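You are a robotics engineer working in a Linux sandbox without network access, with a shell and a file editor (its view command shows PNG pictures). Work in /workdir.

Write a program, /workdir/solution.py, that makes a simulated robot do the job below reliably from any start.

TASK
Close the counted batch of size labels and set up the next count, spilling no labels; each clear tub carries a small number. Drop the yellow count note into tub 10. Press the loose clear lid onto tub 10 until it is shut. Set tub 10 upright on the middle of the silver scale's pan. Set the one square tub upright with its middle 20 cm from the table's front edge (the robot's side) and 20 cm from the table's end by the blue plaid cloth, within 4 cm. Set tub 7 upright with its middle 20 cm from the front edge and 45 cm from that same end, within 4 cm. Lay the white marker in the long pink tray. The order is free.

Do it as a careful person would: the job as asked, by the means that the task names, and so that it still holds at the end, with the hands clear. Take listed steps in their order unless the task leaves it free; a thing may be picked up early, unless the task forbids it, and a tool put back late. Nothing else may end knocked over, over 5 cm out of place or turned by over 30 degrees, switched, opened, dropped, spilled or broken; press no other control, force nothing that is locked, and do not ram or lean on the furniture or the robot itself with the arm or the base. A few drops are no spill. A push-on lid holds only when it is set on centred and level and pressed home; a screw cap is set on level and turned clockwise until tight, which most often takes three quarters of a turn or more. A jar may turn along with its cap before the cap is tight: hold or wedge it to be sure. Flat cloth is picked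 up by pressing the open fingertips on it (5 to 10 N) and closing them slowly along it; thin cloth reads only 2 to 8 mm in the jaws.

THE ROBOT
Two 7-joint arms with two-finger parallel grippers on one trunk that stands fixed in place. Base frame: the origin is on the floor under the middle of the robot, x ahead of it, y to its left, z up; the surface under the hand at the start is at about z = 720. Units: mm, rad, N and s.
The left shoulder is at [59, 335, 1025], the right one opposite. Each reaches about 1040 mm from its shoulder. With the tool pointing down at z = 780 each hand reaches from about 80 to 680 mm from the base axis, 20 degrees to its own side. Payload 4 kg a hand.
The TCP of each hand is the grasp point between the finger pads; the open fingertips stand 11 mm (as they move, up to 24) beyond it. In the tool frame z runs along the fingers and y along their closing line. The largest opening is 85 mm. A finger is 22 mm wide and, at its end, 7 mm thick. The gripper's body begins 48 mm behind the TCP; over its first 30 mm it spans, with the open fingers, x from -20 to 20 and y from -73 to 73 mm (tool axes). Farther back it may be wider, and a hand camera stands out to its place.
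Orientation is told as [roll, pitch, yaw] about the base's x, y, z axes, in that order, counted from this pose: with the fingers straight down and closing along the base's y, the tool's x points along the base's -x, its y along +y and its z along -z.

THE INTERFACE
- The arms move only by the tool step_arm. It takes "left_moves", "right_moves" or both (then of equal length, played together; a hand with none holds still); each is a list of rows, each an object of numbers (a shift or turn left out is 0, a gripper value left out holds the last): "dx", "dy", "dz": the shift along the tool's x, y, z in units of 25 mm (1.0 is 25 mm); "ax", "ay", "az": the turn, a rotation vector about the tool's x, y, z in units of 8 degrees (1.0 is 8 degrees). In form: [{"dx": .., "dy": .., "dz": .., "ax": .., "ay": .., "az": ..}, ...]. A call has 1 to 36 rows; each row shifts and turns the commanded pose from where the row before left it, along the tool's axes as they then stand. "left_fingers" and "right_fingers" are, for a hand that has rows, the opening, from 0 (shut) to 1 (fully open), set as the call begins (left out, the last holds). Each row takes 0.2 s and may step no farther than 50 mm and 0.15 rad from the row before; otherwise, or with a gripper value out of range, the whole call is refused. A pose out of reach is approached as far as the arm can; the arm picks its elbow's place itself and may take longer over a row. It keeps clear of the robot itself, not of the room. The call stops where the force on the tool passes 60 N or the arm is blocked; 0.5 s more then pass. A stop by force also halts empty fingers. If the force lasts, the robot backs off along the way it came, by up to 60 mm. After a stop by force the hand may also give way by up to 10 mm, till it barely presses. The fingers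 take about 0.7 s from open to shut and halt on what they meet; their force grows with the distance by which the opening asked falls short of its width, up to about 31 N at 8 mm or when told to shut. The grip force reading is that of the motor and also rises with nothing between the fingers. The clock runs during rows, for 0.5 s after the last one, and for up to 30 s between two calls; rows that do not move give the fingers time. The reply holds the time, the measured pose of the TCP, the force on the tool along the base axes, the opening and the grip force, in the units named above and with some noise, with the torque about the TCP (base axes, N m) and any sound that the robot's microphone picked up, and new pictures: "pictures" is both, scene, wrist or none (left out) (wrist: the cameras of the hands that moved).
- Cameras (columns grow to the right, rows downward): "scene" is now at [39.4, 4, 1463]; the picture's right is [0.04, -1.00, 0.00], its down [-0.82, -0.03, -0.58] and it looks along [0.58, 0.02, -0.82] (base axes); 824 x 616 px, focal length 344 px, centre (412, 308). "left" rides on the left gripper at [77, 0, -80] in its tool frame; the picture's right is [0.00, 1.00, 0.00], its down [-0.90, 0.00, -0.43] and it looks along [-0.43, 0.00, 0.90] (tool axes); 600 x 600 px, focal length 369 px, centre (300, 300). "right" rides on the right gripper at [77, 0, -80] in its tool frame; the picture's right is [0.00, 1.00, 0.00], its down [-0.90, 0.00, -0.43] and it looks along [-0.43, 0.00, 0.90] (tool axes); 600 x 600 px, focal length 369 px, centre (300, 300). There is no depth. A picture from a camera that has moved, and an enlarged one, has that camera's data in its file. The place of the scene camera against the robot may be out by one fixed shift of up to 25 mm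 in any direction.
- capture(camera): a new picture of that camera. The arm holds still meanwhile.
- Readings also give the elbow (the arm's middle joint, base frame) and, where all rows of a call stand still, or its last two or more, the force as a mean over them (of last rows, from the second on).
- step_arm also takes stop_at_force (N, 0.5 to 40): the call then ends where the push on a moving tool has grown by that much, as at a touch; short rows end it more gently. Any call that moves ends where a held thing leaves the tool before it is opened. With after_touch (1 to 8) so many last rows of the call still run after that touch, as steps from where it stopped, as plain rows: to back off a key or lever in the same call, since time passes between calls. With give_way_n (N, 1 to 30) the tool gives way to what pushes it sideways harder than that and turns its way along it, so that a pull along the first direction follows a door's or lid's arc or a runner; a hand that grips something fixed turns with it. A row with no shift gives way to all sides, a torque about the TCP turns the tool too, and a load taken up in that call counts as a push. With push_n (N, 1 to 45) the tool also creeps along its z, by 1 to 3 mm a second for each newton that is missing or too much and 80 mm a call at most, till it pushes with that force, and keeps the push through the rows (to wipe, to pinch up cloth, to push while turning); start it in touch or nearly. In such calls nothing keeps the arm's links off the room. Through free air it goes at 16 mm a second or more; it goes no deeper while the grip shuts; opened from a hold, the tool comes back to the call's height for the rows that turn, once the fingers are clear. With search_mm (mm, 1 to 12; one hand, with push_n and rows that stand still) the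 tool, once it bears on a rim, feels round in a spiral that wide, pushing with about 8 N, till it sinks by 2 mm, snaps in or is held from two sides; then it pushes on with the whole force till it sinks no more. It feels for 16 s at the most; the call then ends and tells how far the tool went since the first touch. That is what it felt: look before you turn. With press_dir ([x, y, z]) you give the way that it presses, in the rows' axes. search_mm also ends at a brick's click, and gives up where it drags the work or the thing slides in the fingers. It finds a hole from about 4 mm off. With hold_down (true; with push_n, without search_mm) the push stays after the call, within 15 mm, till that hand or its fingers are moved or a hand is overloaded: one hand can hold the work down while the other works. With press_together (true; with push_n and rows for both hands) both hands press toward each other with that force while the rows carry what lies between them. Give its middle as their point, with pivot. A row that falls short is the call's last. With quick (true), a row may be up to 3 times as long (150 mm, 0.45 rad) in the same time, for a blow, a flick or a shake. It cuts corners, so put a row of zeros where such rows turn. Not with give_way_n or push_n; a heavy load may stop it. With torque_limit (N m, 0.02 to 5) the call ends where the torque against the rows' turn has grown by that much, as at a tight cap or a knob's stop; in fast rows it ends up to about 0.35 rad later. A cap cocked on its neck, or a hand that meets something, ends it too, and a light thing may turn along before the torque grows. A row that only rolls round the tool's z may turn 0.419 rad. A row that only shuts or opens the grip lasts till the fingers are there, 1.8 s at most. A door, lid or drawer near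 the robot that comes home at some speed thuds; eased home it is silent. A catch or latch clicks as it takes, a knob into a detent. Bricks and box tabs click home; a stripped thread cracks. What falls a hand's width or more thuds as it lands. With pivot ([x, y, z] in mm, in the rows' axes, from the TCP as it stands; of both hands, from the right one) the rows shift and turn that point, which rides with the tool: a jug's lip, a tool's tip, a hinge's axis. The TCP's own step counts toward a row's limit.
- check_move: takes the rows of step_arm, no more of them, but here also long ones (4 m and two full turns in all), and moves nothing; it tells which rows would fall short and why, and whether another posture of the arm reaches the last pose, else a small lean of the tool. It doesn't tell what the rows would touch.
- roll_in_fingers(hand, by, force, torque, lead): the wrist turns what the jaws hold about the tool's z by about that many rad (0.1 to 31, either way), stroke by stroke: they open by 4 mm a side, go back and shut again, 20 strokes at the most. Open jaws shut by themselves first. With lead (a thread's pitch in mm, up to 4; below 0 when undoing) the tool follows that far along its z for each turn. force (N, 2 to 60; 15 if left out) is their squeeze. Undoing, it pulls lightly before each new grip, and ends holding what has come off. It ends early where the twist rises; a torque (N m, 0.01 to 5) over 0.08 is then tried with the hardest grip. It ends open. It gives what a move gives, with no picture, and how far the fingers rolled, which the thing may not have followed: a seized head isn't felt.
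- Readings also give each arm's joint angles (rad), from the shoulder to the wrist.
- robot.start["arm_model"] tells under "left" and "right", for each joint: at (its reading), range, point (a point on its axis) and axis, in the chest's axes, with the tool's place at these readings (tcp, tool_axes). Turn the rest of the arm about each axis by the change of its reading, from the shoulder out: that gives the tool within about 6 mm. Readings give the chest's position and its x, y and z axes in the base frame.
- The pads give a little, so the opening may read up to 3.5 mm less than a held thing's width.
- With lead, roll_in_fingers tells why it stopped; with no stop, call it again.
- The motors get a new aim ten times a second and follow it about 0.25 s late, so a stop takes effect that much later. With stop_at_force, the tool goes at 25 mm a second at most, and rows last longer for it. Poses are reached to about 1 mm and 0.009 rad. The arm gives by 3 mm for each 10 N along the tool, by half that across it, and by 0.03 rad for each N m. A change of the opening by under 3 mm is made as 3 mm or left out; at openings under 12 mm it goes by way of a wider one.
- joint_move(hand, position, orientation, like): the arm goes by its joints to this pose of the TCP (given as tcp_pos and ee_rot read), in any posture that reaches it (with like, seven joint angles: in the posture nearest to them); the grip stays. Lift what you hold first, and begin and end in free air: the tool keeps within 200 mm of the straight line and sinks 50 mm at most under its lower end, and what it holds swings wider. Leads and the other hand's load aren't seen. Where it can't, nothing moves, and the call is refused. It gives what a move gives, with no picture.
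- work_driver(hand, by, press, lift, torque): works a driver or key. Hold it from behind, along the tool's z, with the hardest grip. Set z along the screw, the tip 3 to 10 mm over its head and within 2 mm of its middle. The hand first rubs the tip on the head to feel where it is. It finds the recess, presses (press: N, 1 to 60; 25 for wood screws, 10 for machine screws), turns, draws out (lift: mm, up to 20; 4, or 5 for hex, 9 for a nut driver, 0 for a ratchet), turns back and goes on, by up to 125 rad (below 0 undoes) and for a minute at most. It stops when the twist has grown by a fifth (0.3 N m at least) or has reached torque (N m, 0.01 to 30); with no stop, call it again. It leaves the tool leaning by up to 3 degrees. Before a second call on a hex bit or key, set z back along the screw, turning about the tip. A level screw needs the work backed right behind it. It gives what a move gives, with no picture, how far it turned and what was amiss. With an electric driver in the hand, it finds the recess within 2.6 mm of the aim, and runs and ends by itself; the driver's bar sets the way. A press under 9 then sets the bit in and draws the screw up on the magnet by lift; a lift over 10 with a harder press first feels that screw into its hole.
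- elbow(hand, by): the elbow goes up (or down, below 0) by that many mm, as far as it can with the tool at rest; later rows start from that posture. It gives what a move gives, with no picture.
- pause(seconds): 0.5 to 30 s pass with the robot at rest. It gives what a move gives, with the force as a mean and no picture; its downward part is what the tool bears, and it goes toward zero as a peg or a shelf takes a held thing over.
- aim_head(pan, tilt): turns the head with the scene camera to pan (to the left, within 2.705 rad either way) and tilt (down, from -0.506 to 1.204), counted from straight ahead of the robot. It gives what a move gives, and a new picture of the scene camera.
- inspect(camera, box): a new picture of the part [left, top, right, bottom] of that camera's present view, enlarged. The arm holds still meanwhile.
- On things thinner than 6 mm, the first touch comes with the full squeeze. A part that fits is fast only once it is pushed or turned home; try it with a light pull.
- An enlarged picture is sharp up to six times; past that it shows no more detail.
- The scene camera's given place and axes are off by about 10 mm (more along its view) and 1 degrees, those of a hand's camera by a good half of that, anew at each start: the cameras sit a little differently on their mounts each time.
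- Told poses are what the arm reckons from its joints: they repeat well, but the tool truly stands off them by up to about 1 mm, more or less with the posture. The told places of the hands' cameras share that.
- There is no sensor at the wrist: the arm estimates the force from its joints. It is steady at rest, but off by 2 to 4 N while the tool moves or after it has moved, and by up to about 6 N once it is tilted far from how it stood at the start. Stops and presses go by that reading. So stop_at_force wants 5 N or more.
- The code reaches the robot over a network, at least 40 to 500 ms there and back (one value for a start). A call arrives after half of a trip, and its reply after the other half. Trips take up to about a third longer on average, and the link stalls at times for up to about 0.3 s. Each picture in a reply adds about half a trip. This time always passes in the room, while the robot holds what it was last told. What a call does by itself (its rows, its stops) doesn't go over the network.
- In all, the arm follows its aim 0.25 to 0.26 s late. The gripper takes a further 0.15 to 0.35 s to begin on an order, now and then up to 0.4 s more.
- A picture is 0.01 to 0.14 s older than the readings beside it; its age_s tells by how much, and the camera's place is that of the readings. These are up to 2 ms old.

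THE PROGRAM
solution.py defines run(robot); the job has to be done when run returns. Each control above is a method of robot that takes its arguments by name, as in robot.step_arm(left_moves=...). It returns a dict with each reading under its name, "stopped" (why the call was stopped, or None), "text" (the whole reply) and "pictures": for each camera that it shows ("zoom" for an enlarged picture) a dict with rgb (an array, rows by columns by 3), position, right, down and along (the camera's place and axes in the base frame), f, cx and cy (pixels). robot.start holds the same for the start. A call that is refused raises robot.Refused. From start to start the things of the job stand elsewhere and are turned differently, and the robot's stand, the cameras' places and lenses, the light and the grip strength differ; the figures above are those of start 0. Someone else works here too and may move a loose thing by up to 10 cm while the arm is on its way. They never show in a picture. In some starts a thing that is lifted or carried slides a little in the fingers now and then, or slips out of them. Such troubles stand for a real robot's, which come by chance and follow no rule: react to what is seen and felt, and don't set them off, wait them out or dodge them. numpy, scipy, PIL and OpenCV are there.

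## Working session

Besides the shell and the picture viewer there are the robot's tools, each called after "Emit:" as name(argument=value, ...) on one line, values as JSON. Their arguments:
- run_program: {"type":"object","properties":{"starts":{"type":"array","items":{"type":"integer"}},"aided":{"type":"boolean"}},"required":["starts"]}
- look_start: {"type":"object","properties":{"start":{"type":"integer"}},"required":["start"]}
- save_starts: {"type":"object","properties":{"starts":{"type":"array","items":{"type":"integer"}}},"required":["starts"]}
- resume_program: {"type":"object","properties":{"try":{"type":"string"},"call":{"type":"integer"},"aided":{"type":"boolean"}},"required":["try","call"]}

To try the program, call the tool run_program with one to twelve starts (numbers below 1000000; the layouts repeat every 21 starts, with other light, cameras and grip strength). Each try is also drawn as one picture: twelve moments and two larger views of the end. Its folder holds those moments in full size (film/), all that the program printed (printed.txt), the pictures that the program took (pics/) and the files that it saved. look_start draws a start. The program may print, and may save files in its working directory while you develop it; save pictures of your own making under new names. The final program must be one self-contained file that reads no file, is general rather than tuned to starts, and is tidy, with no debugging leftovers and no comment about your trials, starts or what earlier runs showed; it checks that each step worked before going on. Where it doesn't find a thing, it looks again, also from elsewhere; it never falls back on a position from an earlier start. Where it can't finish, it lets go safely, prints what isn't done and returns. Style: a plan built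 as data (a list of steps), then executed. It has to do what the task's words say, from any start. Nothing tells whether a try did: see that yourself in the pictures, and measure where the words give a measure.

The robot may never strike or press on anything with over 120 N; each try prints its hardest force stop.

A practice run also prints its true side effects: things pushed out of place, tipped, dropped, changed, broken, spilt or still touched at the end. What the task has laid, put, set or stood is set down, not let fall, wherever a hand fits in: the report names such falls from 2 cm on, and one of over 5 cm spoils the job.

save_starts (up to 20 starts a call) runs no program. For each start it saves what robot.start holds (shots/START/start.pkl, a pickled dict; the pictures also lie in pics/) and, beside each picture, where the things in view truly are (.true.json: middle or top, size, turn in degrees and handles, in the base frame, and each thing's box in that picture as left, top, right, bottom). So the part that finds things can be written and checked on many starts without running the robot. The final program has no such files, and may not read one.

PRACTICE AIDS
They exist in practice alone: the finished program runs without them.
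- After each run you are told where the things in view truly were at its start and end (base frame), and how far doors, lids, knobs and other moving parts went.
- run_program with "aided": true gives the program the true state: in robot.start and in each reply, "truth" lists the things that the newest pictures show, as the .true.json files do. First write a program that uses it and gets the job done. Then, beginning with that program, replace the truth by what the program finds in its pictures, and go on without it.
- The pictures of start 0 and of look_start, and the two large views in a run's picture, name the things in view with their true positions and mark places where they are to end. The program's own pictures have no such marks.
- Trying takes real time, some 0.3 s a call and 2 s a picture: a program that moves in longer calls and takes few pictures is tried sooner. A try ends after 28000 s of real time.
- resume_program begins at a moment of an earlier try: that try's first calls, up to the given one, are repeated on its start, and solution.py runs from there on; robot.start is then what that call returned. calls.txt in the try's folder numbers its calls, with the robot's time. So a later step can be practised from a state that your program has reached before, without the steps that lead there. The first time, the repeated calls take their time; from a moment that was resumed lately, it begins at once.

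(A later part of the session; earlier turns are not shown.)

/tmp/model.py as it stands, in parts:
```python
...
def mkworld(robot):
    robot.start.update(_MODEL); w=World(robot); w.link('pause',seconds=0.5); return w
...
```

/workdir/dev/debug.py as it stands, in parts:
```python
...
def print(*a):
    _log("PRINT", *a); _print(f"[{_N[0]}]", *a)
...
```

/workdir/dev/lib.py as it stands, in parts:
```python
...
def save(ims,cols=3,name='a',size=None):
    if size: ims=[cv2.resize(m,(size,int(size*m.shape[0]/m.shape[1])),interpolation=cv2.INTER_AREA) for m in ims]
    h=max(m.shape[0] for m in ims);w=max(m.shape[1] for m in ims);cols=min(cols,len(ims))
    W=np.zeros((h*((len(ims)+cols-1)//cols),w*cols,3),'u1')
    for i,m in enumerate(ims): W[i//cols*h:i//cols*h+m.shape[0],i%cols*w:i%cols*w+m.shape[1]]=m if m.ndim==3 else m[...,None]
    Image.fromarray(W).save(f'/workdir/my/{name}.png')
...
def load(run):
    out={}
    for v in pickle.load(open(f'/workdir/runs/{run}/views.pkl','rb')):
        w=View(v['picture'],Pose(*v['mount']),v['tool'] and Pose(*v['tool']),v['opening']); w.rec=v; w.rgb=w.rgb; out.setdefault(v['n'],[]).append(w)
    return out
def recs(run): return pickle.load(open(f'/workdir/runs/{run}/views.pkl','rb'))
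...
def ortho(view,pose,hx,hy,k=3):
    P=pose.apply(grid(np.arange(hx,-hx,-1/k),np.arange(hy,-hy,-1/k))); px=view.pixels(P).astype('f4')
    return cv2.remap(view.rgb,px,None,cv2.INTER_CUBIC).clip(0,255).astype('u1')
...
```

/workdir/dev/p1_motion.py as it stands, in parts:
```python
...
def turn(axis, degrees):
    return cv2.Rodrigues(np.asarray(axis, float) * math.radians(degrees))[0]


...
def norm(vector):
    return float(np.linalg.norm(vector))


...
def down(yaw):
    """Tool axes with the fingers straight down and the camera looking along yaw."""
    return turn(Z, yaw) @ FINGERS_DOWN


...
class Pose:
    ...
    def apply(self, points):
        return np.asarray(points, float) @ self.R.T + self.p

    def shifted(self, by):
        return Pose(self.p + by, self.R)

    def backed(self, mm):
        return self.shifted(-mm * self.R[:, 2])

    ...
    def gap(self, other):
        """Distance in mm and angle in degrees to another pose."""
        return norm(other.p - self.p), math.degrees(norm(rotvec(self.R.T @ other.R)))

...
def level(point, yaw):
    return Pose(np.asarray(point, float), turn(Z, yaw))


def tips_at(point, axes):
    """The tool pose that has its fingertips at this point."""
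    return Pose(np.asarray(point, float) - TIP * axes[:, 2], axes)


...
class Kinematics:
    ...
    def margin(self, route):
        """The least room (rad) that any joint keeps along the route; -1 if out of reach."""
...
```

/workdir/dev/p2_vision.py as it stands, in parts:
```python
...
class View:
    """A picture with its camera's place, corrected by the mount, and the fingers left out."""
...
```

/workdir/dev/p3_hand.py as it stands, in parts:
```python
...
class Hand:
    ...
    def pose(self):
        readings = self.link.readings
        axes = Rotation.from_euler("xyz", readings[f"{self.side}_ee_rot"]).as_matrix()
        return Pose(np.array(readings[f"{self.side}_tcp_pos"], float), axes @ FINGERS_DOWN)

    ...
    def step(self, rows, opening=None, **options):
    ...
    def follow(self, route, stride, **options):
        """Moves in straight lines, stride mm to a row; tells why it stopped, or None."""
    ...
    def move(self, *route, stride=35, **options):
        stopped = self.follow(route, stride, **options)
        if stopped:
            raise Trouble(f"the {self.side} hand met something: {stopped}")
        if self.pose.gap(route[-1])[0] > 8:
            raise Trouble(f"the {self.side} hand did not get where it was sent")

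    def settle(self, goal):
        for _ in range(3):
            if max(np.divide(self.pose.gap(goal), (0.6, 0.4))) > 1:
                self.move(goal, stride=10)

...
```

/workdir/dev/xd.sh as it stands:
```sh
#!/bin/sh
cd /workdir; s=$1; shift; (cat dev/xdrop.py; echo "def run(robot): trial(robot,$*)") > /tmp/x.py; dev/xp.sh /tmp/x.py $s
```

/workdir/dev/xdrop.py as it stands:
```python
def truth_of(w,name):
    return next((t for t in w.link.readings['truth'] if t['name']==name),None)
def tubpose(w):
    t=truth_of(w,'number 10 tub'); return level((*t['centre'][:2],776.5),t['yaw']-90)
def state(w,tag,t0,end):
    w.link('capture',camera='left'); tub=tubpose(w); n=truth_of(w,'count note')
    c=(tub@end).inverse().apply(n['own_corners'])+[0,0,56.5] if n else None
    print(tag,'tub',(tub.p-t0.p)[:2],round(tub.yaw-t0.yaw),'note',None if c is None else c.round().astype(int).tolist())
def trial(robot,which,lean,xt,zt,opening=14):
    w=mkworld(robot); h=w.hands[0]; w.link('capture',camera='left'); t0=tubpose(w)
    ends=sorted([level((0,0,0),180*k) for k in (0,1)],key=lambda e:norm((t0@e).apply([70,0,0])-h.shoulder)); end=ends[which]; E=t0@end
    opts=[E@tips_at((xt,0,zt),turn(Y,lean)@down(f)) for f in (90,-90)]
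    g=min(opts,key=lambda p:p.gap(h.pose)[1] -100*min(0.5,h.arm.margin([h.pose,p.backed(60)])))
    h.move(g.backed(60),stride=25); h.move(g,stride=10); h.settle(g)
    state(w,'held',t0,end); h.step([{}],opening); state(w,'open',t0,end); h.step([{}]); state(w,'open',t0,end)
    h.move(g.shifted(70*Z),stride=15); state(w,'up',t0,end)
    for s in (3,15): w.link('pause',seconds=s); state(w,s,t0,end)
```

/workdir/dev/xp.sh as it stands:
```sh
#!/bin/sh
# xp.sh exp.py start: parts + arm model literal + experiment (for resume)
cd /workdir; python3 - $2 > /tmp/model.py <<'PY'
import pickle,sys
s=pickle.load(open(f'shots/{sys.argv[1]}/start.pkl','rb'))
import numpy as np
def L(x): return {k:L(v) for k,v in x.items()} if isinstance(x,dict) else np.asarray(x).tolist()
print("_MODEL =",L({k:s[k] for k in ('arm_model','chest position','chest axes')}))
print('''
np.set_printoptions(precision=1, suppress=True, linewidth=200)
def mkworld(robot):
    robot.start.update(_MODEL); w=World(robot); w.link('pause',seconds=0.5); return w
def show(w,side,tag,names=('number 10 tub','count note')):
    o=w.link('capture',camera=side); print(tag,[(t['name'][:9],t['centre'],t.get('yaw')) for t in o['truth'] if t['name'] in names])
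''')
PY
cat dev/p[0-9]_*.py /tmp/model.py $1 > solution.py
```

View /workdir/my/a.png

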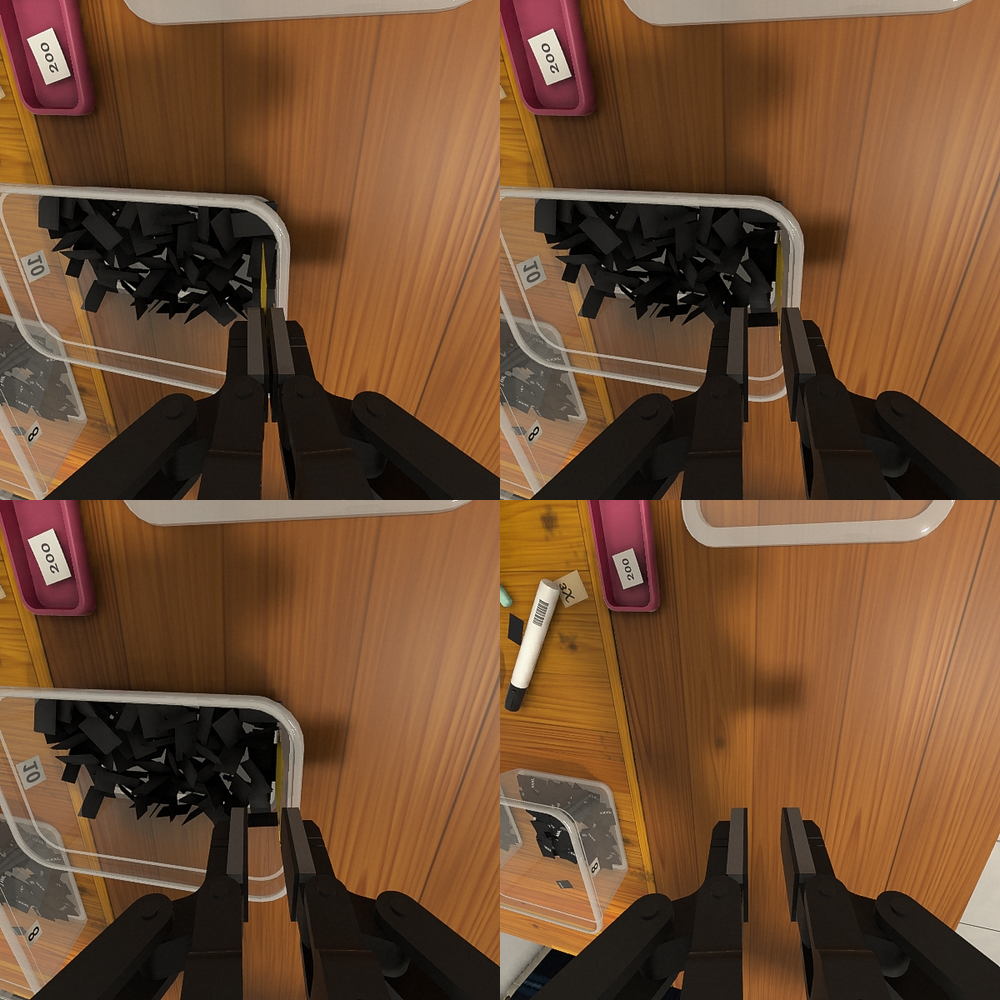

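```bash
cd /workdir; cat > /tmp/x.py <<'E'
E
cat dev/xdrop.py > /tmp/x.py; cat >> /tmp/x.py <<'E'
def run(robot):
    w=mkworld(robot); h=w.hands[0]; w.link('capture',camera='left'); t0=tubpose(w)
    end=level((0,0,0),180); E=t0@end
    g=E@tips_at((70,0,3),turn(Y,15)@down(-90))
    h.move(g.backed(60),stride=25); h.move(g,stride=10); h.settle(g)
    def F(tag):
        o=w.link('pause',seconds=2); print(tag,o['left_force'],o['left_ft_torque'])
    F('held'); h.step([{}],14); F('open'); state(w,'open',t0,end); F('open'); w.link('pause',seconds=10); F('later'); state(w,'open',t0,end)
    h.follow([g.shifted(8*Z)],10)
    for k in range(10):
        state(w,k,t0,end); t=truth_of(w,'number 10 tub'); print('      ',t['centre'][2],t['tilt'])
E
dev/xp.sh /tmp/x.py 4
```

```text
(no output)
```

Emit:
resume_program(try="021_start4", call=136, aided=true)

```text
start 4: the program ran to its end; ended at 335 s after 23 calls; force stops 0; side effects: count note on the floor; spilled 12 ml or g; something was spilt; picture: runs/026_start4/film.png
truly, at the start (base frame, mm): count note middle [540.0, 210.0, 721.0], its own corners [[511.0, 223.0, 722.0], [526.0, 182.0, 722.0], [569.0, 197.0, 720.0], [554.0, 238.0, 720.0]], 100% lying open; number 10 tub middle [564.0, 5.0, 749.0], turned 91.0 degrees; kitchen scale pan top [488.0, -350.0, 738.0], turned -90.0 degrees; marker pen middle [734.0, -42.0, 727.0], turned -37.0 degrees; pen tray top [625.0, -285.0, 724.0], turned -90.0 degrees; number 7 tub middle [828.0, -134.0, 742.0], turned -101.0 degrees; square number 8 tub middle [750.0, 156.0, 756.0], turned -90.0 degrees; tub lid middle [500.0, -170.0, 723.0], turned -90.0 degrees; kitchen scale middle [470.0, -350.0, 729.0], turned -90.0 degrees; kitchen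 scale tare button middle [384.0, -405.0, 739.0], slid to -0.0 (shut 0.0, open 2.0); long pink tray middle [625.0, -285.0, 725.0], turned -90.0 degrees; xxxl size label middle [692.0, 132.0, 728.0], its own corners [[698.0, 144.0, 730.0], [686.0, 143.0, 725.0], [685.0, 120.0, 726.0], [698.0, 120.0, 733.0]], 100% lying open; count slip middle [626.0, -103.0, 724.0], its own corners [[615.0, -95.0, 725.0], [620.0, -116.0, 725.0], [638.0, -112.0, 725.0], [633.0, -90.0, 725.0]], 100% lying open; xxxl size label middle [698.0, 124.0, 729.0], its own corners [[694.0, 137.0, 727.0], [707.0, 135.0, 731.0], [703.0, 111.0, 731.0], [690.0, 113.0, 728.0]], 100% lying open; xxxl size label middle [700.0, 164.0, 729.0], its own corners [[709.0, 174.0, 730.0], [695.0, 177.0, 729.0], [691.0, 153.0, 728.0], [704.0, 151.0, 730.0]], 100% lying open; xxl size label middle [701.0, 148.0, 727.0], its own corners [[703.0, 134.0, 726.0], [690.0, 140.0, 725.0], [699.0, 162.0, 728.0], [712.0, 156.0, 728.0]], 100% lying open
truly, at the end (base frame, mm): number 10 tub middle [488.0, 38.0, 30.0], turned 114.0 degrees; kitchen scale pan top [488.0, -350.0, 738.0], turned -90.0 degrees; pen tray top [625.0, -285.0, 724.0], turned -90.0 degrees; number 7 tub middle [828.0, -134.0, 742.0], turned -101.0 degrees; square number 8 tub middle [750.0, 156.0, 756.0], turned -90.0 degrees; count slip middle [626.0, -103.0, 724.0], its own corners [[615.0, -95.0, 725.0], [620.0, -116.0, 725.0], [638.0, -112.0, 725.0], [633.0, -90.0, 725.0]], 100% lying open; tub lid middle [500.0, -170.0, 723.0], turned -90.0 degrees; tape tag middle [683.0, -90.0, 721.0], turned -72.0 degrees; xxxl size label middle [692.0, 132.0, 728.0], its own corners [[698.0, 144.0, 730.0], [686.0, 143.0, 725.0], [685.0, 120.0, 726.0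], [698.0, 120.0, 733.0]], 100% lying open; xxxl size label middle [698.0, 124.0, 729.0], its own corners [[694.0, 137.0, 727.0], [707.0, 135.0, 731.0], [703.0, 111.0, 731.0], [690.0, 113.0, 728.0]], 100% lying open; xxxl size label middle [699.0, 126.0, 728.0], its own corners [[709.0, 117.0, 730.0], [712.0, 131.0, 730.0], [690.0, 135.0, 725.0], [687.0, 122.0, 725.0]], 100% lying open; xxxl size label middle [706.0, 115.0, 727.0], its own corners [[715.0, 125.0, 728.0], [702.0, 128.0, 726.0], [697.0, 105.0, 726.0], [710.0, 102.0, 727.0]], 100% lying open; xxxl size label middle [719.0, 107.0, 730.0], its own corners [[730.0, 116.0, 730.0], [732.0, 103.0, 730.0], [709.0, 98.0, 729.0], [706.0, 112.0, 731.0]], 100% lying open; xxxl size label middle [720.0, 111.0, 729.0], its own corners [[733.0, 106.0, 728.0], [731.0, 120.0, 730.0], [708.0, 116.0, 731.0], [709.0, 103.0, 728.0]], 100% lying open; xxl size label middle [701.0, 148.0, 727.0], its own corners [[703.0, 134.0, 726.0], [690.0, 140.0, 725.0], [699.0, 162.0, 728.0], [712.0, 156.0, 728.0]], 100% lying open; xxl size label middle [727.0, 109.0, 727.0], its own corners [[715.0, 103.0, 727.0], [727.0, 95.0, 725.0], [740.0, 115.0, 728.0], [728.0, 123.0, 729.0]], 100% lying open
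truly, parts that move: kitchen scale tare button slides from 0 (shut) to 2 (open) mm: -0 at the start, -0 to -0 on the way, -0 at the end
held [-2.8, -0.5, 4.2] [0.26, -0.19, 0.07]
open [-2.2, -0.7, 4.6] [0.23, -0.14, 0.09]
open tub [-2. -1.] 0 note [[73, -27, 47], [64, -28, 4], [63, 18, 4], [72, 18, 47]]
open [-2.2, -0.8, 4.6] [0.23, -0.15, 0.1]
later [-2.2, -0.6, 4.7] [0.22, -0.16, 0.08]
open tub [-2. -1.] 0 note [[73, -27, 47], [64, -28, 4], [63, 18, 4], [72, 18, 47]]
0 tub [-82.   7.] -6 note [[70, -27, 48], [64, -27, 4], [64, 19, 4], [69, 19, 48]]
       749.0 0
1 tub [-126.   16.] -11 note [[70, -26, 48], [64, -27, 4], [64, 19, 4], [70, 19, 48]]
       749.0 0
2 tub [-178.   30.] -17 note None
       749.0 0
3 tub [-227.   52.] -28 note None
       749.0 0
4 tub [-289.   95.] -54 note None
       709.0 44
5 tub [-339.  147.] -2 note None
       450.0 109
6 tub [-346.  132.] -54 note None
       99.0 124
7 tub [-230.   96.] -93 note None
       92.0 118
8 tub [-158.   94.] -95 note None
       82.0 104
9 tub [-81.  33.] 21 note None
       31.0 1
```

```bash
cd /workdir; cat dev/xdrop.py > /tmp/x.py; cat >> /tmp/x.py <<'E'
def run(robot):
    w=mkworld(robot); h=w.hands[0]; w.link('capture',camera='left'); t0=tubpose(w)
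    end=level((0,0,0),180); E=t0@end
    P=lambda x,z,y=0: E@tips_at((x,y,z),down(-90))
    top=P(0,60)
    h.move(top,stride=25); state(w,'top',t0,end)
    h.move(P(45,20),stride=25)
    for z in (0,-5,-10,-14):
        h.move(P(45,z),stride=5); state(w,z,t0,end)
    for x in (30,15,0,-15,-30):
        h.move(P(x,-14),stride=5); state(w,x,t0,end)
    h.move(P(-20,-14),stride=5)
    h.move(P(-20,30),stride=10); h.move(top); state(w,'top',t0,end)
E
dev/xp.sh /tmp/x.py 4
```

```text
(no output)
```

Emit:
resume_program(try="021_start4", call=136, aided=true)

```text
start 4: the program ran to its end; ended at 326 s after 27 calls; force stops 0; side effects: count note is still touched; picture: runs/027_start4/film.png
truly, at the start (base frame, mm): count note middle [540.0, 210.0, 721.0], its own corners [[511.0, 223.0, 722.0], [526.0, 182.0, 722.0], [569.0, 197.0, 720.0], [554.0, 238.0, 720.0]], 100% lying open; number 10 tub middle [564.0, 5.0, 749.0], turned 91.0 degrees; kitchen scale pan top [488.0, -350.0, 738.0], turned -90.0 degrees; marker pen middle [734.0, -42.0, 727.0], turned -37.0 degrees; pen tray top [625.0, -285.0, 724.0], turned -90.0 degrees; number 7 tub middle [828.0, -134.0, 742.0], turned -101.0 degrees; square number 8 tub middle [750.0, 156.0, 756.0], turned -90.0 degrees; tub lid middle [500.0, -170.0, 723.0], turned -90.0 degrees; kitchen scale middle [470.0, -350.0, 729.0], turned -90.0 degrees; kitchen scale tare button middle [384.0, -405.0, 739.0], slid to -0.0 (shut 0.0, open 2.0); long pink tray middle [625.0, -285.0, 725.0], turned -90.0 degrees; xxxl size label middle [692.0, 132.0, 728.0], its own corners [[698.0, 144.0, 730.0], [686.0, 143.0, 725.0], [685.0, 120.0, 726.0], [698.0, 120.0, 733.0]], 100% lying open; count slip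 middle [626.0, -103.0, 724.0], its own corners [[615.0, -95.0, 725.0], [620.0, -116.0, 725.0], [638.0, -112.0, 725.0], [633.0, -90.0, 725.0]], 100% lying open; xxxl size label middle [698.0, 124.0, 729.0], its own corners [[694.0, 137.0, 727.0], [707.0, 135.0, 731.0], [703.0, 111.0, 731.0], [690.0, 113.0, 728.0]], 100% lying open; xxxl size label middle [700.0, 164.0, 729.0], its own corners [[709.0, 174.0, 730.0], [695.0, 177.0, 729.0], [691.0, 153.0, 728.0], [704.0, 151.0, 730.0]], 100% lying open; xxl size label middle [701.0, 148.0, 727.0], its own corners [[703.0, 134.0, 726.0], [690.0, 140.0, 725.0], [699.0, 162.0, 728.0], [712.0, 156.0, 728.0]], 100% lying open
truly, at the end (base frame, mm): count note middle [563.0, 4.0, 823.0], its own corners [[562.0, 26.0, 845.0], [562.0, 27.0, 801.0], [563.0, -18.0, 800.0], [564.0, -20.0, 844.0]], 10% lying open; number 10 tub middle [629.0, 6.0, 749.0], turned 91.0 degrees; kitchen scale pan top [488.0, -350.0, 738.0], turned -90.0 degrees; marker pen middle [734.0, -42.0, 727.0], turned -37.0 degrees; pen tray top [625.0, -285.0, 724.0], turned -90.0 degrees; number 7 tub middle [828.0, -134.0, 742.0], turned -101.0 degrees; square number 8 tub middle [750.0, 156.0, 756.0], turned -90.0 degrees; count slip middle [626.0, -103.0, 724.0], its own corners [[615.0, -95.0, 725.0], [620.0, -116.0, 725.0], [638.0, -112.0, 725.0], [633.0, -90.0, 725.0]], 100% lying open; tape tag middle [683.0, -90.0, 721.0], turned -72.0 degrees; xxxl size label middle [698.0, 124.0, 729.0], its own corners [[694.0, 137.0, 727.0], [707.0, 135.0, 731.0], [703.0, 111.0, 731.0], [690.0, 113.0, 728.0]], 100% lying open; xxxl size label middle [692.0, 132.0, 728.0], its own corners [[698.0, 144.0, 730.0], [686.0, 143.0, 725.0], [685.0, 120.0, 726.0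], [698.0, 120.0, 733.0]], 100% lying open; xxxl size label middle [706.0, 115.0, 727.0], its own corners [[715.0, 125.0, 728.0], [702.0, 128.0, 726.0], [697.0, 105.0, 726.0], [710.0, 102.0, 727.0]], 100% lying open; xxxl size label middle [699.0, 126.0, 728.0], its own corners [[709.0, 117.0, 730.0], [712.0, 131.0, 730.0], [690.0, 135.0, 725.0], [687.0, 122.0, 725.0]], 100% lying open; xxxl size label middle [719.0, 107.0, 730.0], its own corners [[730.0, 116.0, 730.0], [732.0, 103.0, 730.0], [709.0, 98.0, 729.0], [706.0, 112.0, 731.0]], 100% lying open; xxxl size label middle [709.0, 121.0, 728.0], its own corners [[702.0, 133.0, 727.0], [695.0, 121.0, 726.0], [715.0, 109.0, 728.0], [723.0, 121.0, 729.0]], 100% lying open; xxxl size label middle [720.0, 111.0, 729.0], its own corners [[733.0, 106.0, 728.0], [731.0, 120.0, 730.0], [708.0, 116.0, 731.0], [709.0, 103.0, 728.0]], 100% lying open
truly, parts that move: kitchen scale tare button slides from 0 (shut) to 2 (open) mm: -0 at the start, -0 to -0 on the way, -0 at the end
top tub [0. 0.] 0 note [[1, -21, 125], [2, -23, 81], [0, 23, 79], [0, 25, 123]]
0 tub [0. 0.] 0 note [[47, -21, 65], [48, -23, 21], [47, 23, 20], [46, 24, 63]]
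-5 tub [0. 0.] 0 note [[46, -21, 60], [47, -23, 16], [46, 23, 14], [45, 25, 58]]
-10 tub [0. 0.] 0 note [[46, -21, 56], [47, -23, 12], [46, 23, 10], [45, 25, 54]]
-14 tub [0. 0.] 0 note [[46, -22, 51], [47, -23, 7], [46, 23, 6], [45, 24, 50]]
30 tub [12. -1.] 0 note [[43, -23, 51], [44, -24, 7], [43, 21, 5], [42, 23, 49]]
15 tub [23.  0.] 0 note [[39, -22, 51], [40, -23, 8], [39, 23, 6], [38, 24, 50]]
0 tub [36.  0.] 0 note [[37, -22, 51], [38, -24, 7], [37, 22, 6], [36, 24, 50]]
-15 tub [49.  1.] 0 note [[35, -21, 51], [36, -22, 8], [35, 23, 6], [34, 25, 50]]
-30 tub [65.  1.] 0 note [[36, -22, 52], [37, -23, 8], [36, 23, 6], [35, 24, 50]]
top tub [65.  1.] 0 note [[67, -21, 126], [67, -23, 82], [66, 23, 80], [65, 25, 124]]
```

```bash
cd /workdir; cat > /tmp/v.py <<'E'
exec(open('dev/lib.py').read())
import json
def lv(f,mount=None):
    d=json.load(open(f[:-4]+'.json')); d['rgb']=np.array(Image.open(f).convert('RGB')); return View(d,mount)
R=recs('021_start4'); M=Pose(*R[0]['mount'])
fs=sorted(glob.glob('runs/027_start4/pics/*left.png'))[-11:]
print(fs, json.load(open(fs[0][:-4]+'.json')).keys())
ims=[]
for k,dx in ((0,0),(4,0),(5,12),(7,36),(9,65),(10,65)):
    v=lv(fs[k],M); P=level((564+dx,5.5,730),1)
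    im=ortho(v,P,80,55,4).astype('f4'); im=(255*(im/255)**0.55).astype('u1'); ims.append(im)
save(ims,3)
E
python3 /tmp/v.py
```

```text
['runs/027_start4/pics/170_left.png', 'runs/027_start4/pics/173_left.png', 'runs/027_start4/pics/175_left.png', 'runs/027_start4/pics/177_left.png', 'runs/027_start4/pics/179_left.png', 'runs/027_start4/pics/181_left.png', 'runs/027_start4/pics/183_left.png', 'runs/027_start4/pics/186_left.png', 'runs/027_start4/pics/188_left.png', 'runs/027_start4/pics/190_left.png', 'runs/027_start4/pics/194_left.png'] dict_keys(['position', 'right', 'down', 'along', 'f', 'cx', 'cy', 'age_s'])
```

View /workdir/my/a.png

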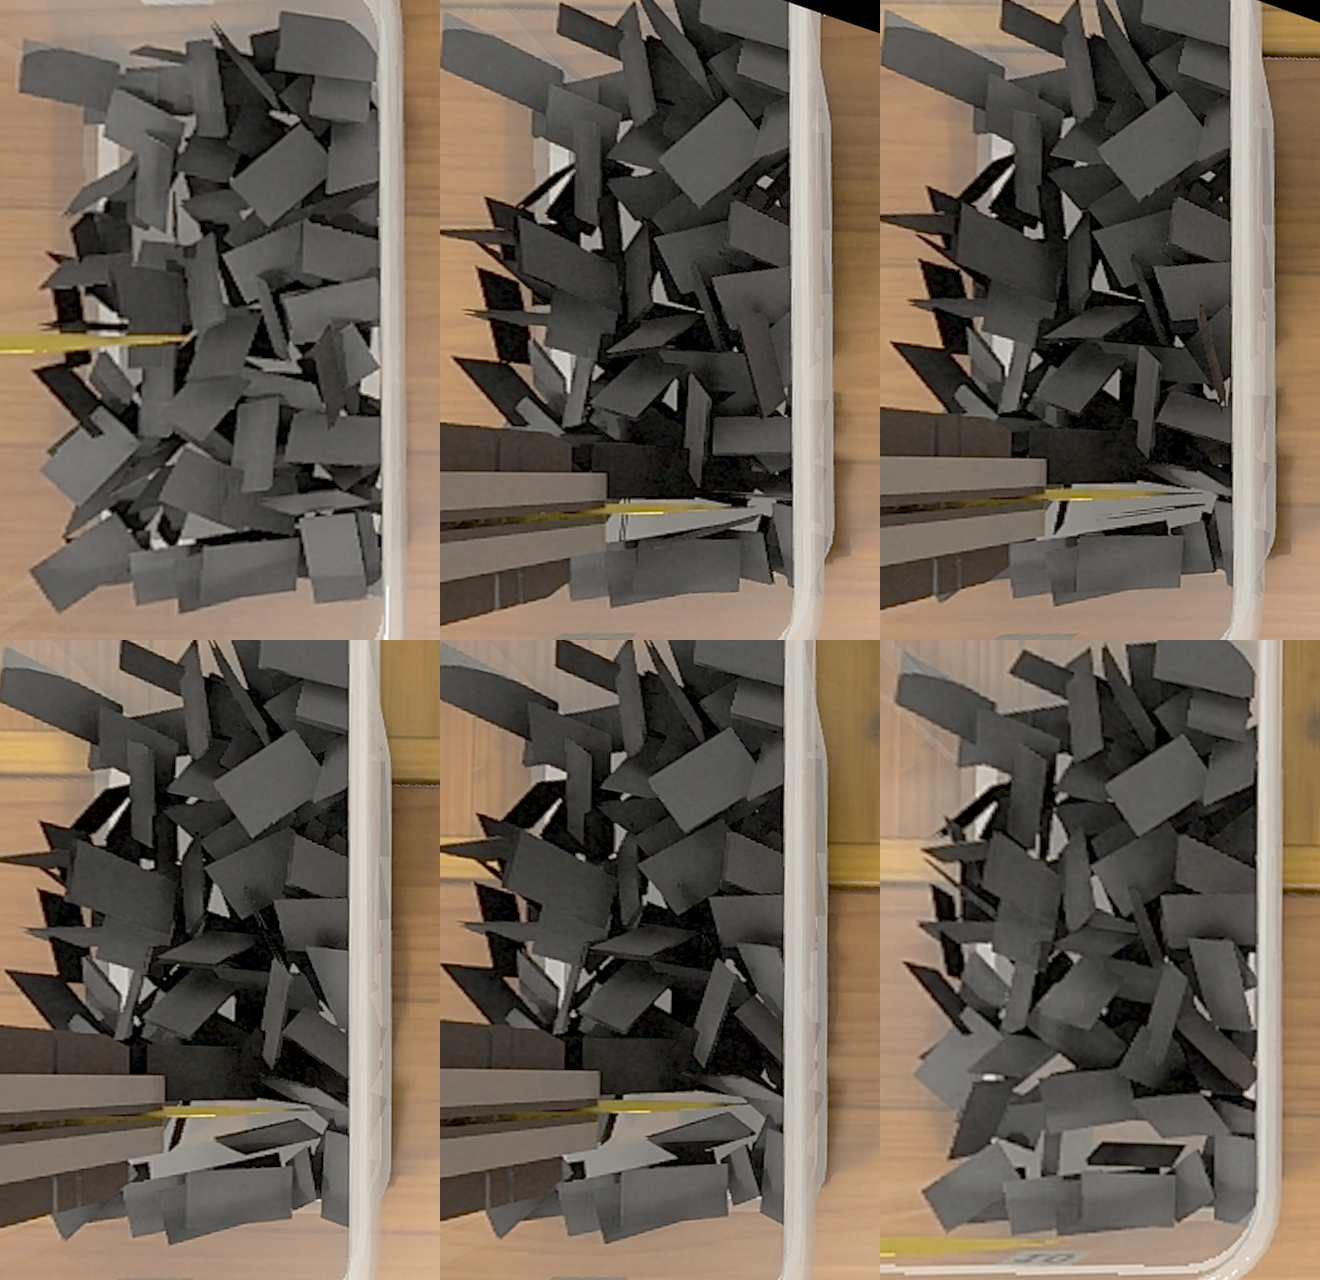

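```bash
cd /workdir; python3 - <<'E'
s=open('dev/xdrop.py').read()
s=s[:s.index('def trial')]+'''def trial(robot,lean,xt,zt,opening=10,back=40):
    w=mkworld(robot); h=w.hands[0]; w.link('capture',camera='left'); t0=tubpose(w)
    end=min([level((0,0,0),180*k) for k in (0,1)],key=lambda e:norm((t0@e).apply([70,0,0])-h.shoulder)); E=t0@end
    opts=[E@tips_at((xt,0,zt),turn(Y,lean)@down(f)) for f in (90,-90)]
    g=min(opts,key=lambda p:p.gap(h.pose)[1]-300*min(0.3,h.arm.margin([h.pose,p.shifted(60*Z),p])))
    h.move(g.shifted(60*Z),stride=25); h.move(g.shifted(10*Z),stride=15);  h.move(g,stride=5)
    state(w,'held',t0,end); h.step([{}],opening); state(w,'open',t0,end)
    h.move(g.backed(back),stride=8); state(w,'back',t0,end)
    h.move(h.pose.shifted(40*Z),stride=15); state(w,'up',t0,end)
    for s in (3,10): w.link('pause',seconds=s); state(w,s,t0,end)
'''
open('dev/xdrop.py','w').write(s)
E
dev/xd.sh 4 "45,-20,-10"
```

```text
(no output)
```

Emit:
resume_program(try="021_start4", call=136, aided=true)

```text
start 4: the program ran to its end; ended at 330 s after 16 calls; force stops 0; side effects: none; picture: runs/028_start4/film.png
truly, at the start (base frame, mm): count note middle [540.0, 210.0, 721.0], its own corners [[511.0, 223.0, 722.0], [526.0, 182.0, 722.0], [569.0, 197.0, 720.0], [554.0, 238.0, 720.0]], 100% lying open; number 10 tub middle [564.0, 5.0, 749.0], turned 91.0 degrees; kitchen scale pan top [488.0, -350.0, 738.0], turned -90.0 degrees; marker pen middle [734.0, -42.0, 727.0], turned -37.0 degrees; pen tray top [625.0, -285.0, 724.0], turned -90.0 degrees; number 7 tub middle [828.0, -134.0, 742.0], turned -101.0 degrees; square number 8 tub middle [750.0, 156.0, 756.0], turned -90.0 degrees; tub lid middle [500.0, -170.0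, 723.0], turned -90.0 degrees; kitchen scale middle [470.0, -350.0, 729.0], turned -90.0 degrees; kitchen scale tare button middle [384.0, -405.0, 739.0], slid to -0.0 (shut 0.0, open 2.0); long pink tray middle [625.0, -285.0, 725.0], turned -90.0 degrees; xxxl size label middle [692.0, 132.0, 728.0], its own corners [[698.0, 144.0, 730.0], [686.0, 143.0, 725.0], [685.0, 120.0, 726.0], [698.0, 120.0, 733.0]], 100% lying open; count slip middle [626.0, -103.0, 724.0], its own corners [[615.0, -95.0, 725.0], [620.0, -116.0, 725.0], [638.0, -112.0, 725.0], [633.0, -90.0, 725.0]], 100% lying open; xxxl size label middle [698.0, 124.0, 729.0], its own corners [[694.0, 137.0, 727.0], [707.0, 135.0, 731.0], [703.0, 111.0, 731.0], [690.0, 113.0, 728.0]], 100% lying open; xxxl size label middle [700.0, 164.0, 729.0], its own corners [[709.0, 174.0, 730.0], [695.0, 177.0, 729.0], [691.0, 153.0, 728.0], [704.0, 151.0, 730.0]], 100% lying open; xxl size label middle [701.0, 148.0, 727.0], its own corners [[703.0, 134.0, 726.0], [690.0, 140.0, 725.0], [699.0, 162.0, 728.0], [712.0, 156.0, 728.0]], 100% lying open
truly, at the end (base frame, mm): count note middle [597.0, 6.0, 740.0], its own corners [[577.0, 29.0, 749.0], [619.0, 29.0, 735.0], [617.0, -17.0, 730.0], [575.0, -16.0, 745.0]], 98% lying open; number 10 tub middle [565.0, 5.0, 749.0], turned 91.0 degrees; kitchen scale pan top [488.0, -350.0, 738.0], turned -90.0 degrees; marker pen middle [734.0, -42.0, 727.0], turned -37.0 degrees; pen tray top [625.0, -285.0, 724.0], turned -90.0 degrees; number 7 tub middle [828.0, -134.0, 742.0], turned -101.0 degrees; square number 8 tub middle [750.0, 156.0, 756.0], turned -90.0 degrees; count slip middle [626.0, -103.0, 724.0], its own corners [[615.0, -95.0, 725.0], [620.0,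 -116.0, 725.0], [638.0, -112.0, 725.0], [633.0, -90.0, 725.0]], 100% lying open; tape tag middle [683.0, -90.0, 721.0], turned -72.0 degrees; tub lid middle [500.0, -170.0, 723.0], turned -90.0 degrees; xxxl size label middle [698.0, 124.0, 729.0], its own corners [[694.0, 137.0, 727.0], [707.0, 135.0, 731.0], [703.0, 111.0, 731.0], [690.0, 113.0, 728.0]], 100% lying open; xxxl size label middle [692.0, 132.0, 728.0], its own corners [[698.0, 144.0, 730.0], [686.0, 143.0, 725.0], [685.0, 120.0, 726.0], [698.0, 120.0, 733.0]], 100% lying open; xxxl size label middle [706.0, 115.0, 727.0], its own corners [[715.0, 125.0, 728.0], [702.0, 128.0, 726.0], [697.0, 105.0, 726.0], [710.0, 102.0, 727.0]], 100% lying open; xxxl size label middle [699.0, 126.0, 728.0], its own corners [[709.0, 117.0, 730.0], [712.0, 131.0, 730.0], [690.0, 135.0, 725.0], [687.0, 122.0, 725.0]], 100% lying open; xxxl size label middle [719.0, 107.0, 730.0], its own corners [[730.0, 116.0, 730.0], [732.0, 103.0, 730.0], [709.0, 98.0, 729.0], [706.0, 112.0, 731.0]], 100% lying open; xxxl size label middle [720.0, 111.0, 729.0], its own corners [[733.0, 106.0, 728.0], [731.0, 120.0, 730.0], [708.0, 116.0, 731.0], [709.0, 103.0, 728.0]], 100% lying open
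truly, parts that move: kitchen scale tare button slides from 0 (shut) to 2 (open) mm: -0 at the start, -0 to -0 on the way, -0 at the end
held tub [0. 0.] 0 note [[-13, -22, 52], [-43, -23, 20], [-45, 23, 19], [-15, 24, 51]]
open tub [1. 0.] 0 note [[-12, -24, 28], [-54, -23, 15], [-52, 23, 11], [-10, 21, 24]]
back tub [1. 0.] 0 note [[-12, -24, 29], [-54, -23, 15], [-52, 23, 10], [-10, 22, 25]]
up tub [1. 0.] 0 note [[-12, -24, 29], [-54, -23, 15], [-52, 23, 10], [-10, 21, 25]]
3 tub [1. 0.] 0 note [[-12, -24, 29], [-54, -23, 15], [-52, 23, 10], [-10, 21, 25]]
10 tub [1. 0.] 0 note [[-12, -24, 29], [-54, -23, 15], [-52, 23, 10], [-10, 21, 25]]
```

```bash
cd /workdir; dev/xd.sh 4 "48,-15,-7,7"; for r in 021_start0 021_start17 015_start8; do dev/lg.sh $r 55 80 | grep -A3 "fit tub 10" | head -8; done
```

```text
[64] fit tub 10 [491 39.7 776.5] yaw -0.0 s 1.00 v 0.82 ERR [1 -0.3] -0.0 truez 749.0 
[65] l 1 [490.5 39.8 878] [0 0 180] w 1.2 
[66] l 6 s8 [490.3 40.6 800.6] [0 0 180] w 1.2 F [-0.2, -0.3, -1.8] 
[67] l 1 f0.33 [490.3 40.6 800.5] [0 0 180] w 28.4 
--
[73] fit tub 10 [489.8 35 776.5] yaw 0.2 s 1.00 v 1.00 ERR [0.8 -0] 0.2 truez 749.0 
[73] ===== press the lid onto tub 10
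[74] joint l 0 [400.4 520 1040.5] [0 0 90] w 85.2 
[64] fit tub 10 [440.5 93.9 776.5] yaw 84.9 s 0.98 v 0.85 ERR [0.5 -0.1] -0.1 truez 749.0 
[65] l 1 [441.6 94.6 876.6] [0 0 175] w 1.1 
[66] l 6 s8 [441 95.2 800.8] [0 0 175] w 1.1 F [-0.8, 0.0, 0.7] 
[67] l 1 f0.33 [441 95.2 800.8] [0 0 175] w 28.0 
--
[73] fit tub 10 [439.9 92.7 776.5] yaw 84.8 s 1.00 v 1.00 ERR [0.9 -0.3] -0.2 truez 749.0 
[73] ===== press the lid onto tub 10
[74] joint l 0 [397.1 -71 899.3] [0 15 -180] w 84.8 
[64] fit tub 10 [486 69 776.5] yaw 9.5 s 0.94 v 0.82 ERR [-1 -1] 0.5 truez 749.0 
[65] l 1 [486.4 69.1 876.9] [1 0 -170] w 1.6 
[66] l 8 s8 [482.1 89.7 800.5] [30 0 -170] w 1.6 F [2.0, 2.0, -0.3] 
[67] l 1 f0.33 [482.2 89.7 800.5] [30 0 -170] w 28.3 
--
[79] fit tub 10 [508.2 31.8 776.5] yaw 20.7 s 0.97 v 1.00 ERR [-0.8 -0.2] -0.3 truez 749.0 
[80] l 2 [454.9 31.6 907.9] [0 15 -180] w 85.2 
```

Emit:
resume_program(try="021_start4", call=136, aided=true)

```text
start 4: the program ran to its end; ended at 330 s after 16 calls; force stops 0; side effects: none; picture: runs/029_start4/film.png
truly, at the start (base frame, mm): count note middle [540.0, 210.0, 721.0], its own corners [[511.0, 223.0, 722.0], [526.0, 182.0, 722.0], [569.0, 197.0, 720.0], [554.0, 238.0, 720.0]], 100% lying open; number 10 tub middle [564.0, 5.0, 749.0], turned 91.0 degrees; kitchen scale pan top [488.0, -350.0, 738.0], turned -90.0 degrees; marker pen middle [734.0, -42.0, 727.0], turned -37.0 degrees; pen tray top [625.0, -285.0, 724.0], turned -90.0 degrees; number 7 tub middle [828.0, -134.0, 742.0], turned -101.0 degrees; square number 8 tub middle [750.0, 156.0, 756.0], turned -90.0 degrees; tub lid middle [500.0, -170.0, 723.0], turned -90.0 degrees; kitchen scale middle [470.0, -350.0, 729.0], turned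 -90.0 degrees; kitchen scale tare button middle [384.0, -405.0, 739.0], slid to -0.0 (shut 0.0, open 2.0); long pink tray middle [625.0, -285.0, 725.0], turned -90.0 degrees; xxxl size label middle [692.0, 132.0, 728.0], its own corners [[698.0, 144.0, 730.0], [686.0, 143.0, 725.0], [685.0, 120.0, 726.0], [698.0, 120.0, 733.0]], 100% lying open; count slip middle [626.0, -103.0, 724.0], its own corners [[615.0, -95.0, 725.0], [620.0, -116.0, 725.0], [638.0, -112.0, 725.0], [633.0, -90.0, 725.0]], 100% lying open; xxxl size label middle [698.0, 124.0, 729.0], its own corners [[694.0, 137.0, 727.0], [707.0, 135.0, 731.0], [703.0, 111.0, 731.0], [690.0, 113.0, 728.0]], 100% lying open; xxxl size label middle [700.0, 164.0, 729.0], its own corners [[709.0, 174.0, 730.0], [695.0, 177.0, 729.0], [691.0, 153.0, 728.0], [704.0, 151.0, 730.0]], 100% lying open; xxl size label middle [701.0, 148.0, 727.0], its own corners [[703.0, 134.0, 726.0], [690.0, 140.0, 725.0], [699.0, 162.0, 728.0], [712.0, 156.0, 728.0]], 100% lying open
truly, at the end (base frame, mm): count note middle [590.0, 12.0, 738.0], its own corners [[567.0, 32.0, 748.0], [607.0, 38.0, 729.0], [613.0, -8.0, 727.0], [573.0, -14.0, 745.0]], 100% lying open; number 10 tub middle [565.0, 5.0, 749.0], turned 91.0 degrees; kitchen scale pan top [488.0, -350.0, 738.0], turned -90.0 degrees; marker pen middle [734.0, -42.0, 727.0], turned -37.0 degrees; pen tray top [625.0, -285.0, 724.0], turned -90.0 degrees; number 7 tub middle [828.0, -134.0, 742.0], turned -101.0 degrees; square number 8 tub middle [750.0, 156.0, 756.0], turned -90.0 degrees; count slip middle [626.0, -103.0, 724.0], its own corners [[615.0, -95.0, 725.0], [620.0, -116.0, 725.0], [638.0, -112.0, 725.0], [633.0, -90.0, 725.0]], 100% lying open; tub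 lid middle [500.0, -170.0, 723.0], turned -90.0 degrees; tape tag middle [683.0, -90.0, 721.0], turned -72.0 degrees; xxxl size label middle [692.0, 132.0, 728.0], its own corners [[698.0, 144.0, 730.0], [686.0, 143.0, 725.0], [685.0, 120.0, 726.0], [698.0, 120.0, 733.0]], 100% lying open; xxxl size label middle [698.0, 124.0, 729.0], its own corners [[694.0, 137.0, 727.0], [707.0, 135.0, 731.0], [703.0, 111.0, 731.0], [690.0, 113.0, 728.0]], 100% lying open; xxxl size label middle [706.0, 115.0, 727.0], its own corners [[715.0, 125.0, 728.0], [702.0, 128.0, 726.0], [697.0, 105.0, 726.0], [710.0, 102.0, 727.0]], 100% lying open; xxxl size label middle [719.0, 107.0, 730.0], its own corners [[730.0, 116.0, 730.0], [732.0, 103.0, 730.0], [709.0, 98.0, 729.0], [706.0, 112.0, 731.0]], 100% lying open; xxl size label middle [727.0, 109.0, 727.0], its own corners [[715.0, 103.0, 727.0], [727.0, 95.0, 725.0], [740.0, 115.0, 728.0], [728.0, 123.0, 729.0]], 100% lying open; xxxl size label middle [721.0, 125.0, 730.0], its own corners [[730.0, 136.0, 729.0], [735.0, 123.0, 729.0], [713.0, 114.0, 732.0], [708.0, 128.0, 731.0]], 100% lying open
truly, parts that move: kitchen scale tare button slides from 0 (shut) to 2 (open) mm: -0 at the start, -0 to -0 on the way, -0 at the end
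held tub [0. 0.] 0 note [[-7, -21, 55], [-39, -23, 25], [-41, 23, 24], [-9, 24, 54]]
open tub [0. 0.] 0 note [[-8, -21, 51], [-31, -32, 15], [-37, 12, 4], [-14, 23, 40]]
back tub [1. 0.] 0 note [[-2, -27, 28], [-42, -31, 9], [-47, 14, 7], [-8, 19, 26]]
up tub [1. 0.] 0 note [[-2, -27, 28], [-43, -32, 9], [-48, 14, 7], [-8, 19, 25]]
3 tub [1. 0.] 0 note [[-2, -27, 28], [-43, -32, 9], [-48, 14, 7], [-8, 19, 25]]
10 tub [1. 0.] 0 note [[-2, -27, 28], [-43, -32, 9], [-48, 14, 7], [-8, 19, 25]]
```

```bash
cd /workdir; dev/xd.sh 0 "43,-10,-11,18"
```

```text
(no output)
```

Emit:
resume_program(try="021_start0", call=65, aided=true)

```text
start 0: the program ran to its end; ended at 188 s after 16 calls; force stops 0; side effects: none; picture: runs/030_start0/film.png
truly, at the start (base frame, mm): count note middle [490.0, 260.0, 721.0], its own corners [[461.0, 273.0, 722.0], [476.0, 232.0, 722.0], [519.0, 247.0, 720.0], [504.0, 288.0, 720.0]], 100% lying open; number 10 tub middle [490.0, 40.0, 749.0], turned -90.0 degrees; kitchen scale pan top [438.0, -300.0, 738.0], turned -90.0 degrees; marker pen middle [684.0, 8.0, 727.0], turned -37.0 degrees; pen tray top [575.0, -299.0, 724.0], turned 92.0 degrees; number 7 tub middle [778.0, -84.0, 742.0], turned -101.0 degrees; square number 8 tub middle [700.0, 206.0, 756.0], turned -90.0 degrees; xxxl size label middle [642.0, 182.0, 728.0], its own corners [[648.0, 194.0, 730.0], [636.0, 193.0, 725.0], [635.0, 170.0, 726.0], [648.0, 170.0, 733.0]], 100% lying open; xxxl size label middle [648.0, 174.0, 729.0], its own corners [[644.0, 187.0, 727.0], [657.0, 185.0, 731.0], [653.0, 161.0, 731.0], [640.0, 163.0, 728.0]], 100% lying open; xxxl size label middle [649.0, 176.0, 728.0], its own corners [[659.0, 167.0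, 730.0], [662.0, 181.0, 730.0], [640.0, 185.0, 725.0], [637.0, 172.0, 725.0]], 100% lying open; xxxl size label middle [650.0, 214.0, 729.0], its own corners [[659.0, 224.0, 730.0], [645.0, 227.0, 729.0], [641.0, 203.0, 728.0], [654.0, 201.0, 730.0]], 100% lying open; xxl size label middle [651.0, 198.0, 727.0], its own corners [[653.0, 184.0, 726.0], [640.0, 190.0, 725.0], [649.0, 212.0, 728.0], [662.0, 206.0, 728.0]], 100% lying open; xxxl size label middle [657.0, 208.0, 731.0], its own corners [[649.0, 197.0, 732.0], [643.0, 209.0, 732.0], [665.0, 219.0, 730.0], [671.0, 206.0, 730.0]], 100% lying open; xxxl size label middle [661.0, 207.0, 732.0], its own corners [[648.0, 205.0, 733.0], [657.0, 194.0, 734.0], [675.0, 210.0, 730.0], [665.0, 221.0, 731.0]], 100% lying open; xxxl size label middle [656.0, 165.0, 727.0], its own corners [[665.0, 175.0, 728.0], [652.0, 178.0, 726.0], [647.0, 155.0, 726.0], [660.0, 152.0, 727.0]], 100% lying open; xxxl size label middle [659.0, 199.0, 729.0], its own corners [[661.0, 185.0, 729.0], [649.0, 190.0, 729.0], [657.0, 213.0, 729.0], [670.0, 207.0, 729.0]], 100% lying open
truly, at the end (base frame, mm): count note middle [510.0, 42.0, 742.0], its own corners [[486.0, 63.0, 742.0], [529.0, 67.0, 739.0], [534.0, 21.0, 740.0], [491.0, 17.0, 743.0]], 100% lying open; number 10 tub middle [490.0, 40.0, 749.0], turned -90.0 degrees; kitchen scale pan top [438.0, -300.0, 738.0], turned -90.0 degrees; marker pen middle [684.0, 8.0, 727.0], turned -37.0 degrees; pen tray top [575.0, -299.0, 724.0], turned 92.0 degrees; number 7 tub middle [778.0, -84.0, 742.0], turned -101.0 degrees; square number 8 tub middle [700.0, 206.0, 756.0], turned -90.0 degrees; tub lid middle [450.0, -120.0, 723.0], turned -90.0 degrees; tape tag middle [633.0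, -40.0, 721.0], turned -72.0 degrees; xxxl size label middle [648.0, 174.0, 729.0], its own corners [[644.0, 187.0, 727.0], [657.0, 185.0, 731.0], [653.0, 161.0, 731.0], [640.0, 163.0, 728.0]], 100% lying open; xxxl size label middle [656.0, 165.0, 727.0], its own corners [[665.0, 175.0, 728.0], [652.0, 178.0, 726.0], [647.0, 155.0, 726.0], [660.0, 152.0, 727.0]], 100% lying open; xxxl size label middle [669.0, 157.0, 730.0], its own corners [[680.0, 166.0, 730.0], [682.0, 153.0, 730.0], [659.0, 148.0, 729.0], [656.0, 162.0, 731.0]], 100% lying open; xxl size label middle [677.0, 159.0, 727.0], its own corners [[665.0, 153.0, 727.0], [677.0, 145.0, 725.0], [690.0, 165.0, 728.0], [678.0, 173.0, 729.0]], 100% lying open; xxxl size label middle [671.0, 175.0, 730.0], its own corners [[680.0, 186.0, 729.0], [685.0, 173.0, 729.0], [663.0, 164.0, 732.0], [658.0, 178.0, 731.0]], 100% lying open; stray blank label middle [702.0, -8.0, 721.0], its own corners [[690.0, -15.0, 721.0], [702.0, -22.0, 721.0], [714.0, 0.0, 721.0], [701.0, 6.0, 721.0]], 100% lying open; xxxl size label middle [667.0, 194.0, 729.0], its own corners [[674.0, 183.0, 728.0], [680.0, 195.0, 728.0], [659.0, 205.0, 730.0], [653.0, 193.0, 731.0]], 100% lying open
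truly, parts that move: kitchen scale tare button slides from 0 (shut) to 2 (open) mm: -0 at the start, -0 to -0 on the way, -0 at the end
held tub [0. 0.] 0 note [[-3, -24, 52], [-32, -24, 18], [-33, 22, 19], [-4, 21, 52]]
open tub [0. 0.] 0 note [[4, -22, 22], [-39, -27, 19], [-45, 18, 20], [-1, 24, 22]]
back tub [0. 0.] 0 note [[4, -23, 22], [-39, -27, 19], [-44, 19, 20], [-1, 23, 23]]
up tub [0. 0.] 0 note [[4, -23, 22], [-39, -27, 19], [-44, 19, 20], [-1, 23, 23]]
3 tub [0. 0.] 0 note [[4, -23, 22], [-39, -27, 19], [-44, 19, 20], [-1, 23, 23]]
10 tub [0. 0.] 0 note [[4, -23, 22], [-39, -27, 19], [-44, 19, 20], [-1, 23, 23]]
```

```bash
cd /workdir; dev/xd.sh 4 "43,-10,-11,18"
```

```text
(no output)
```

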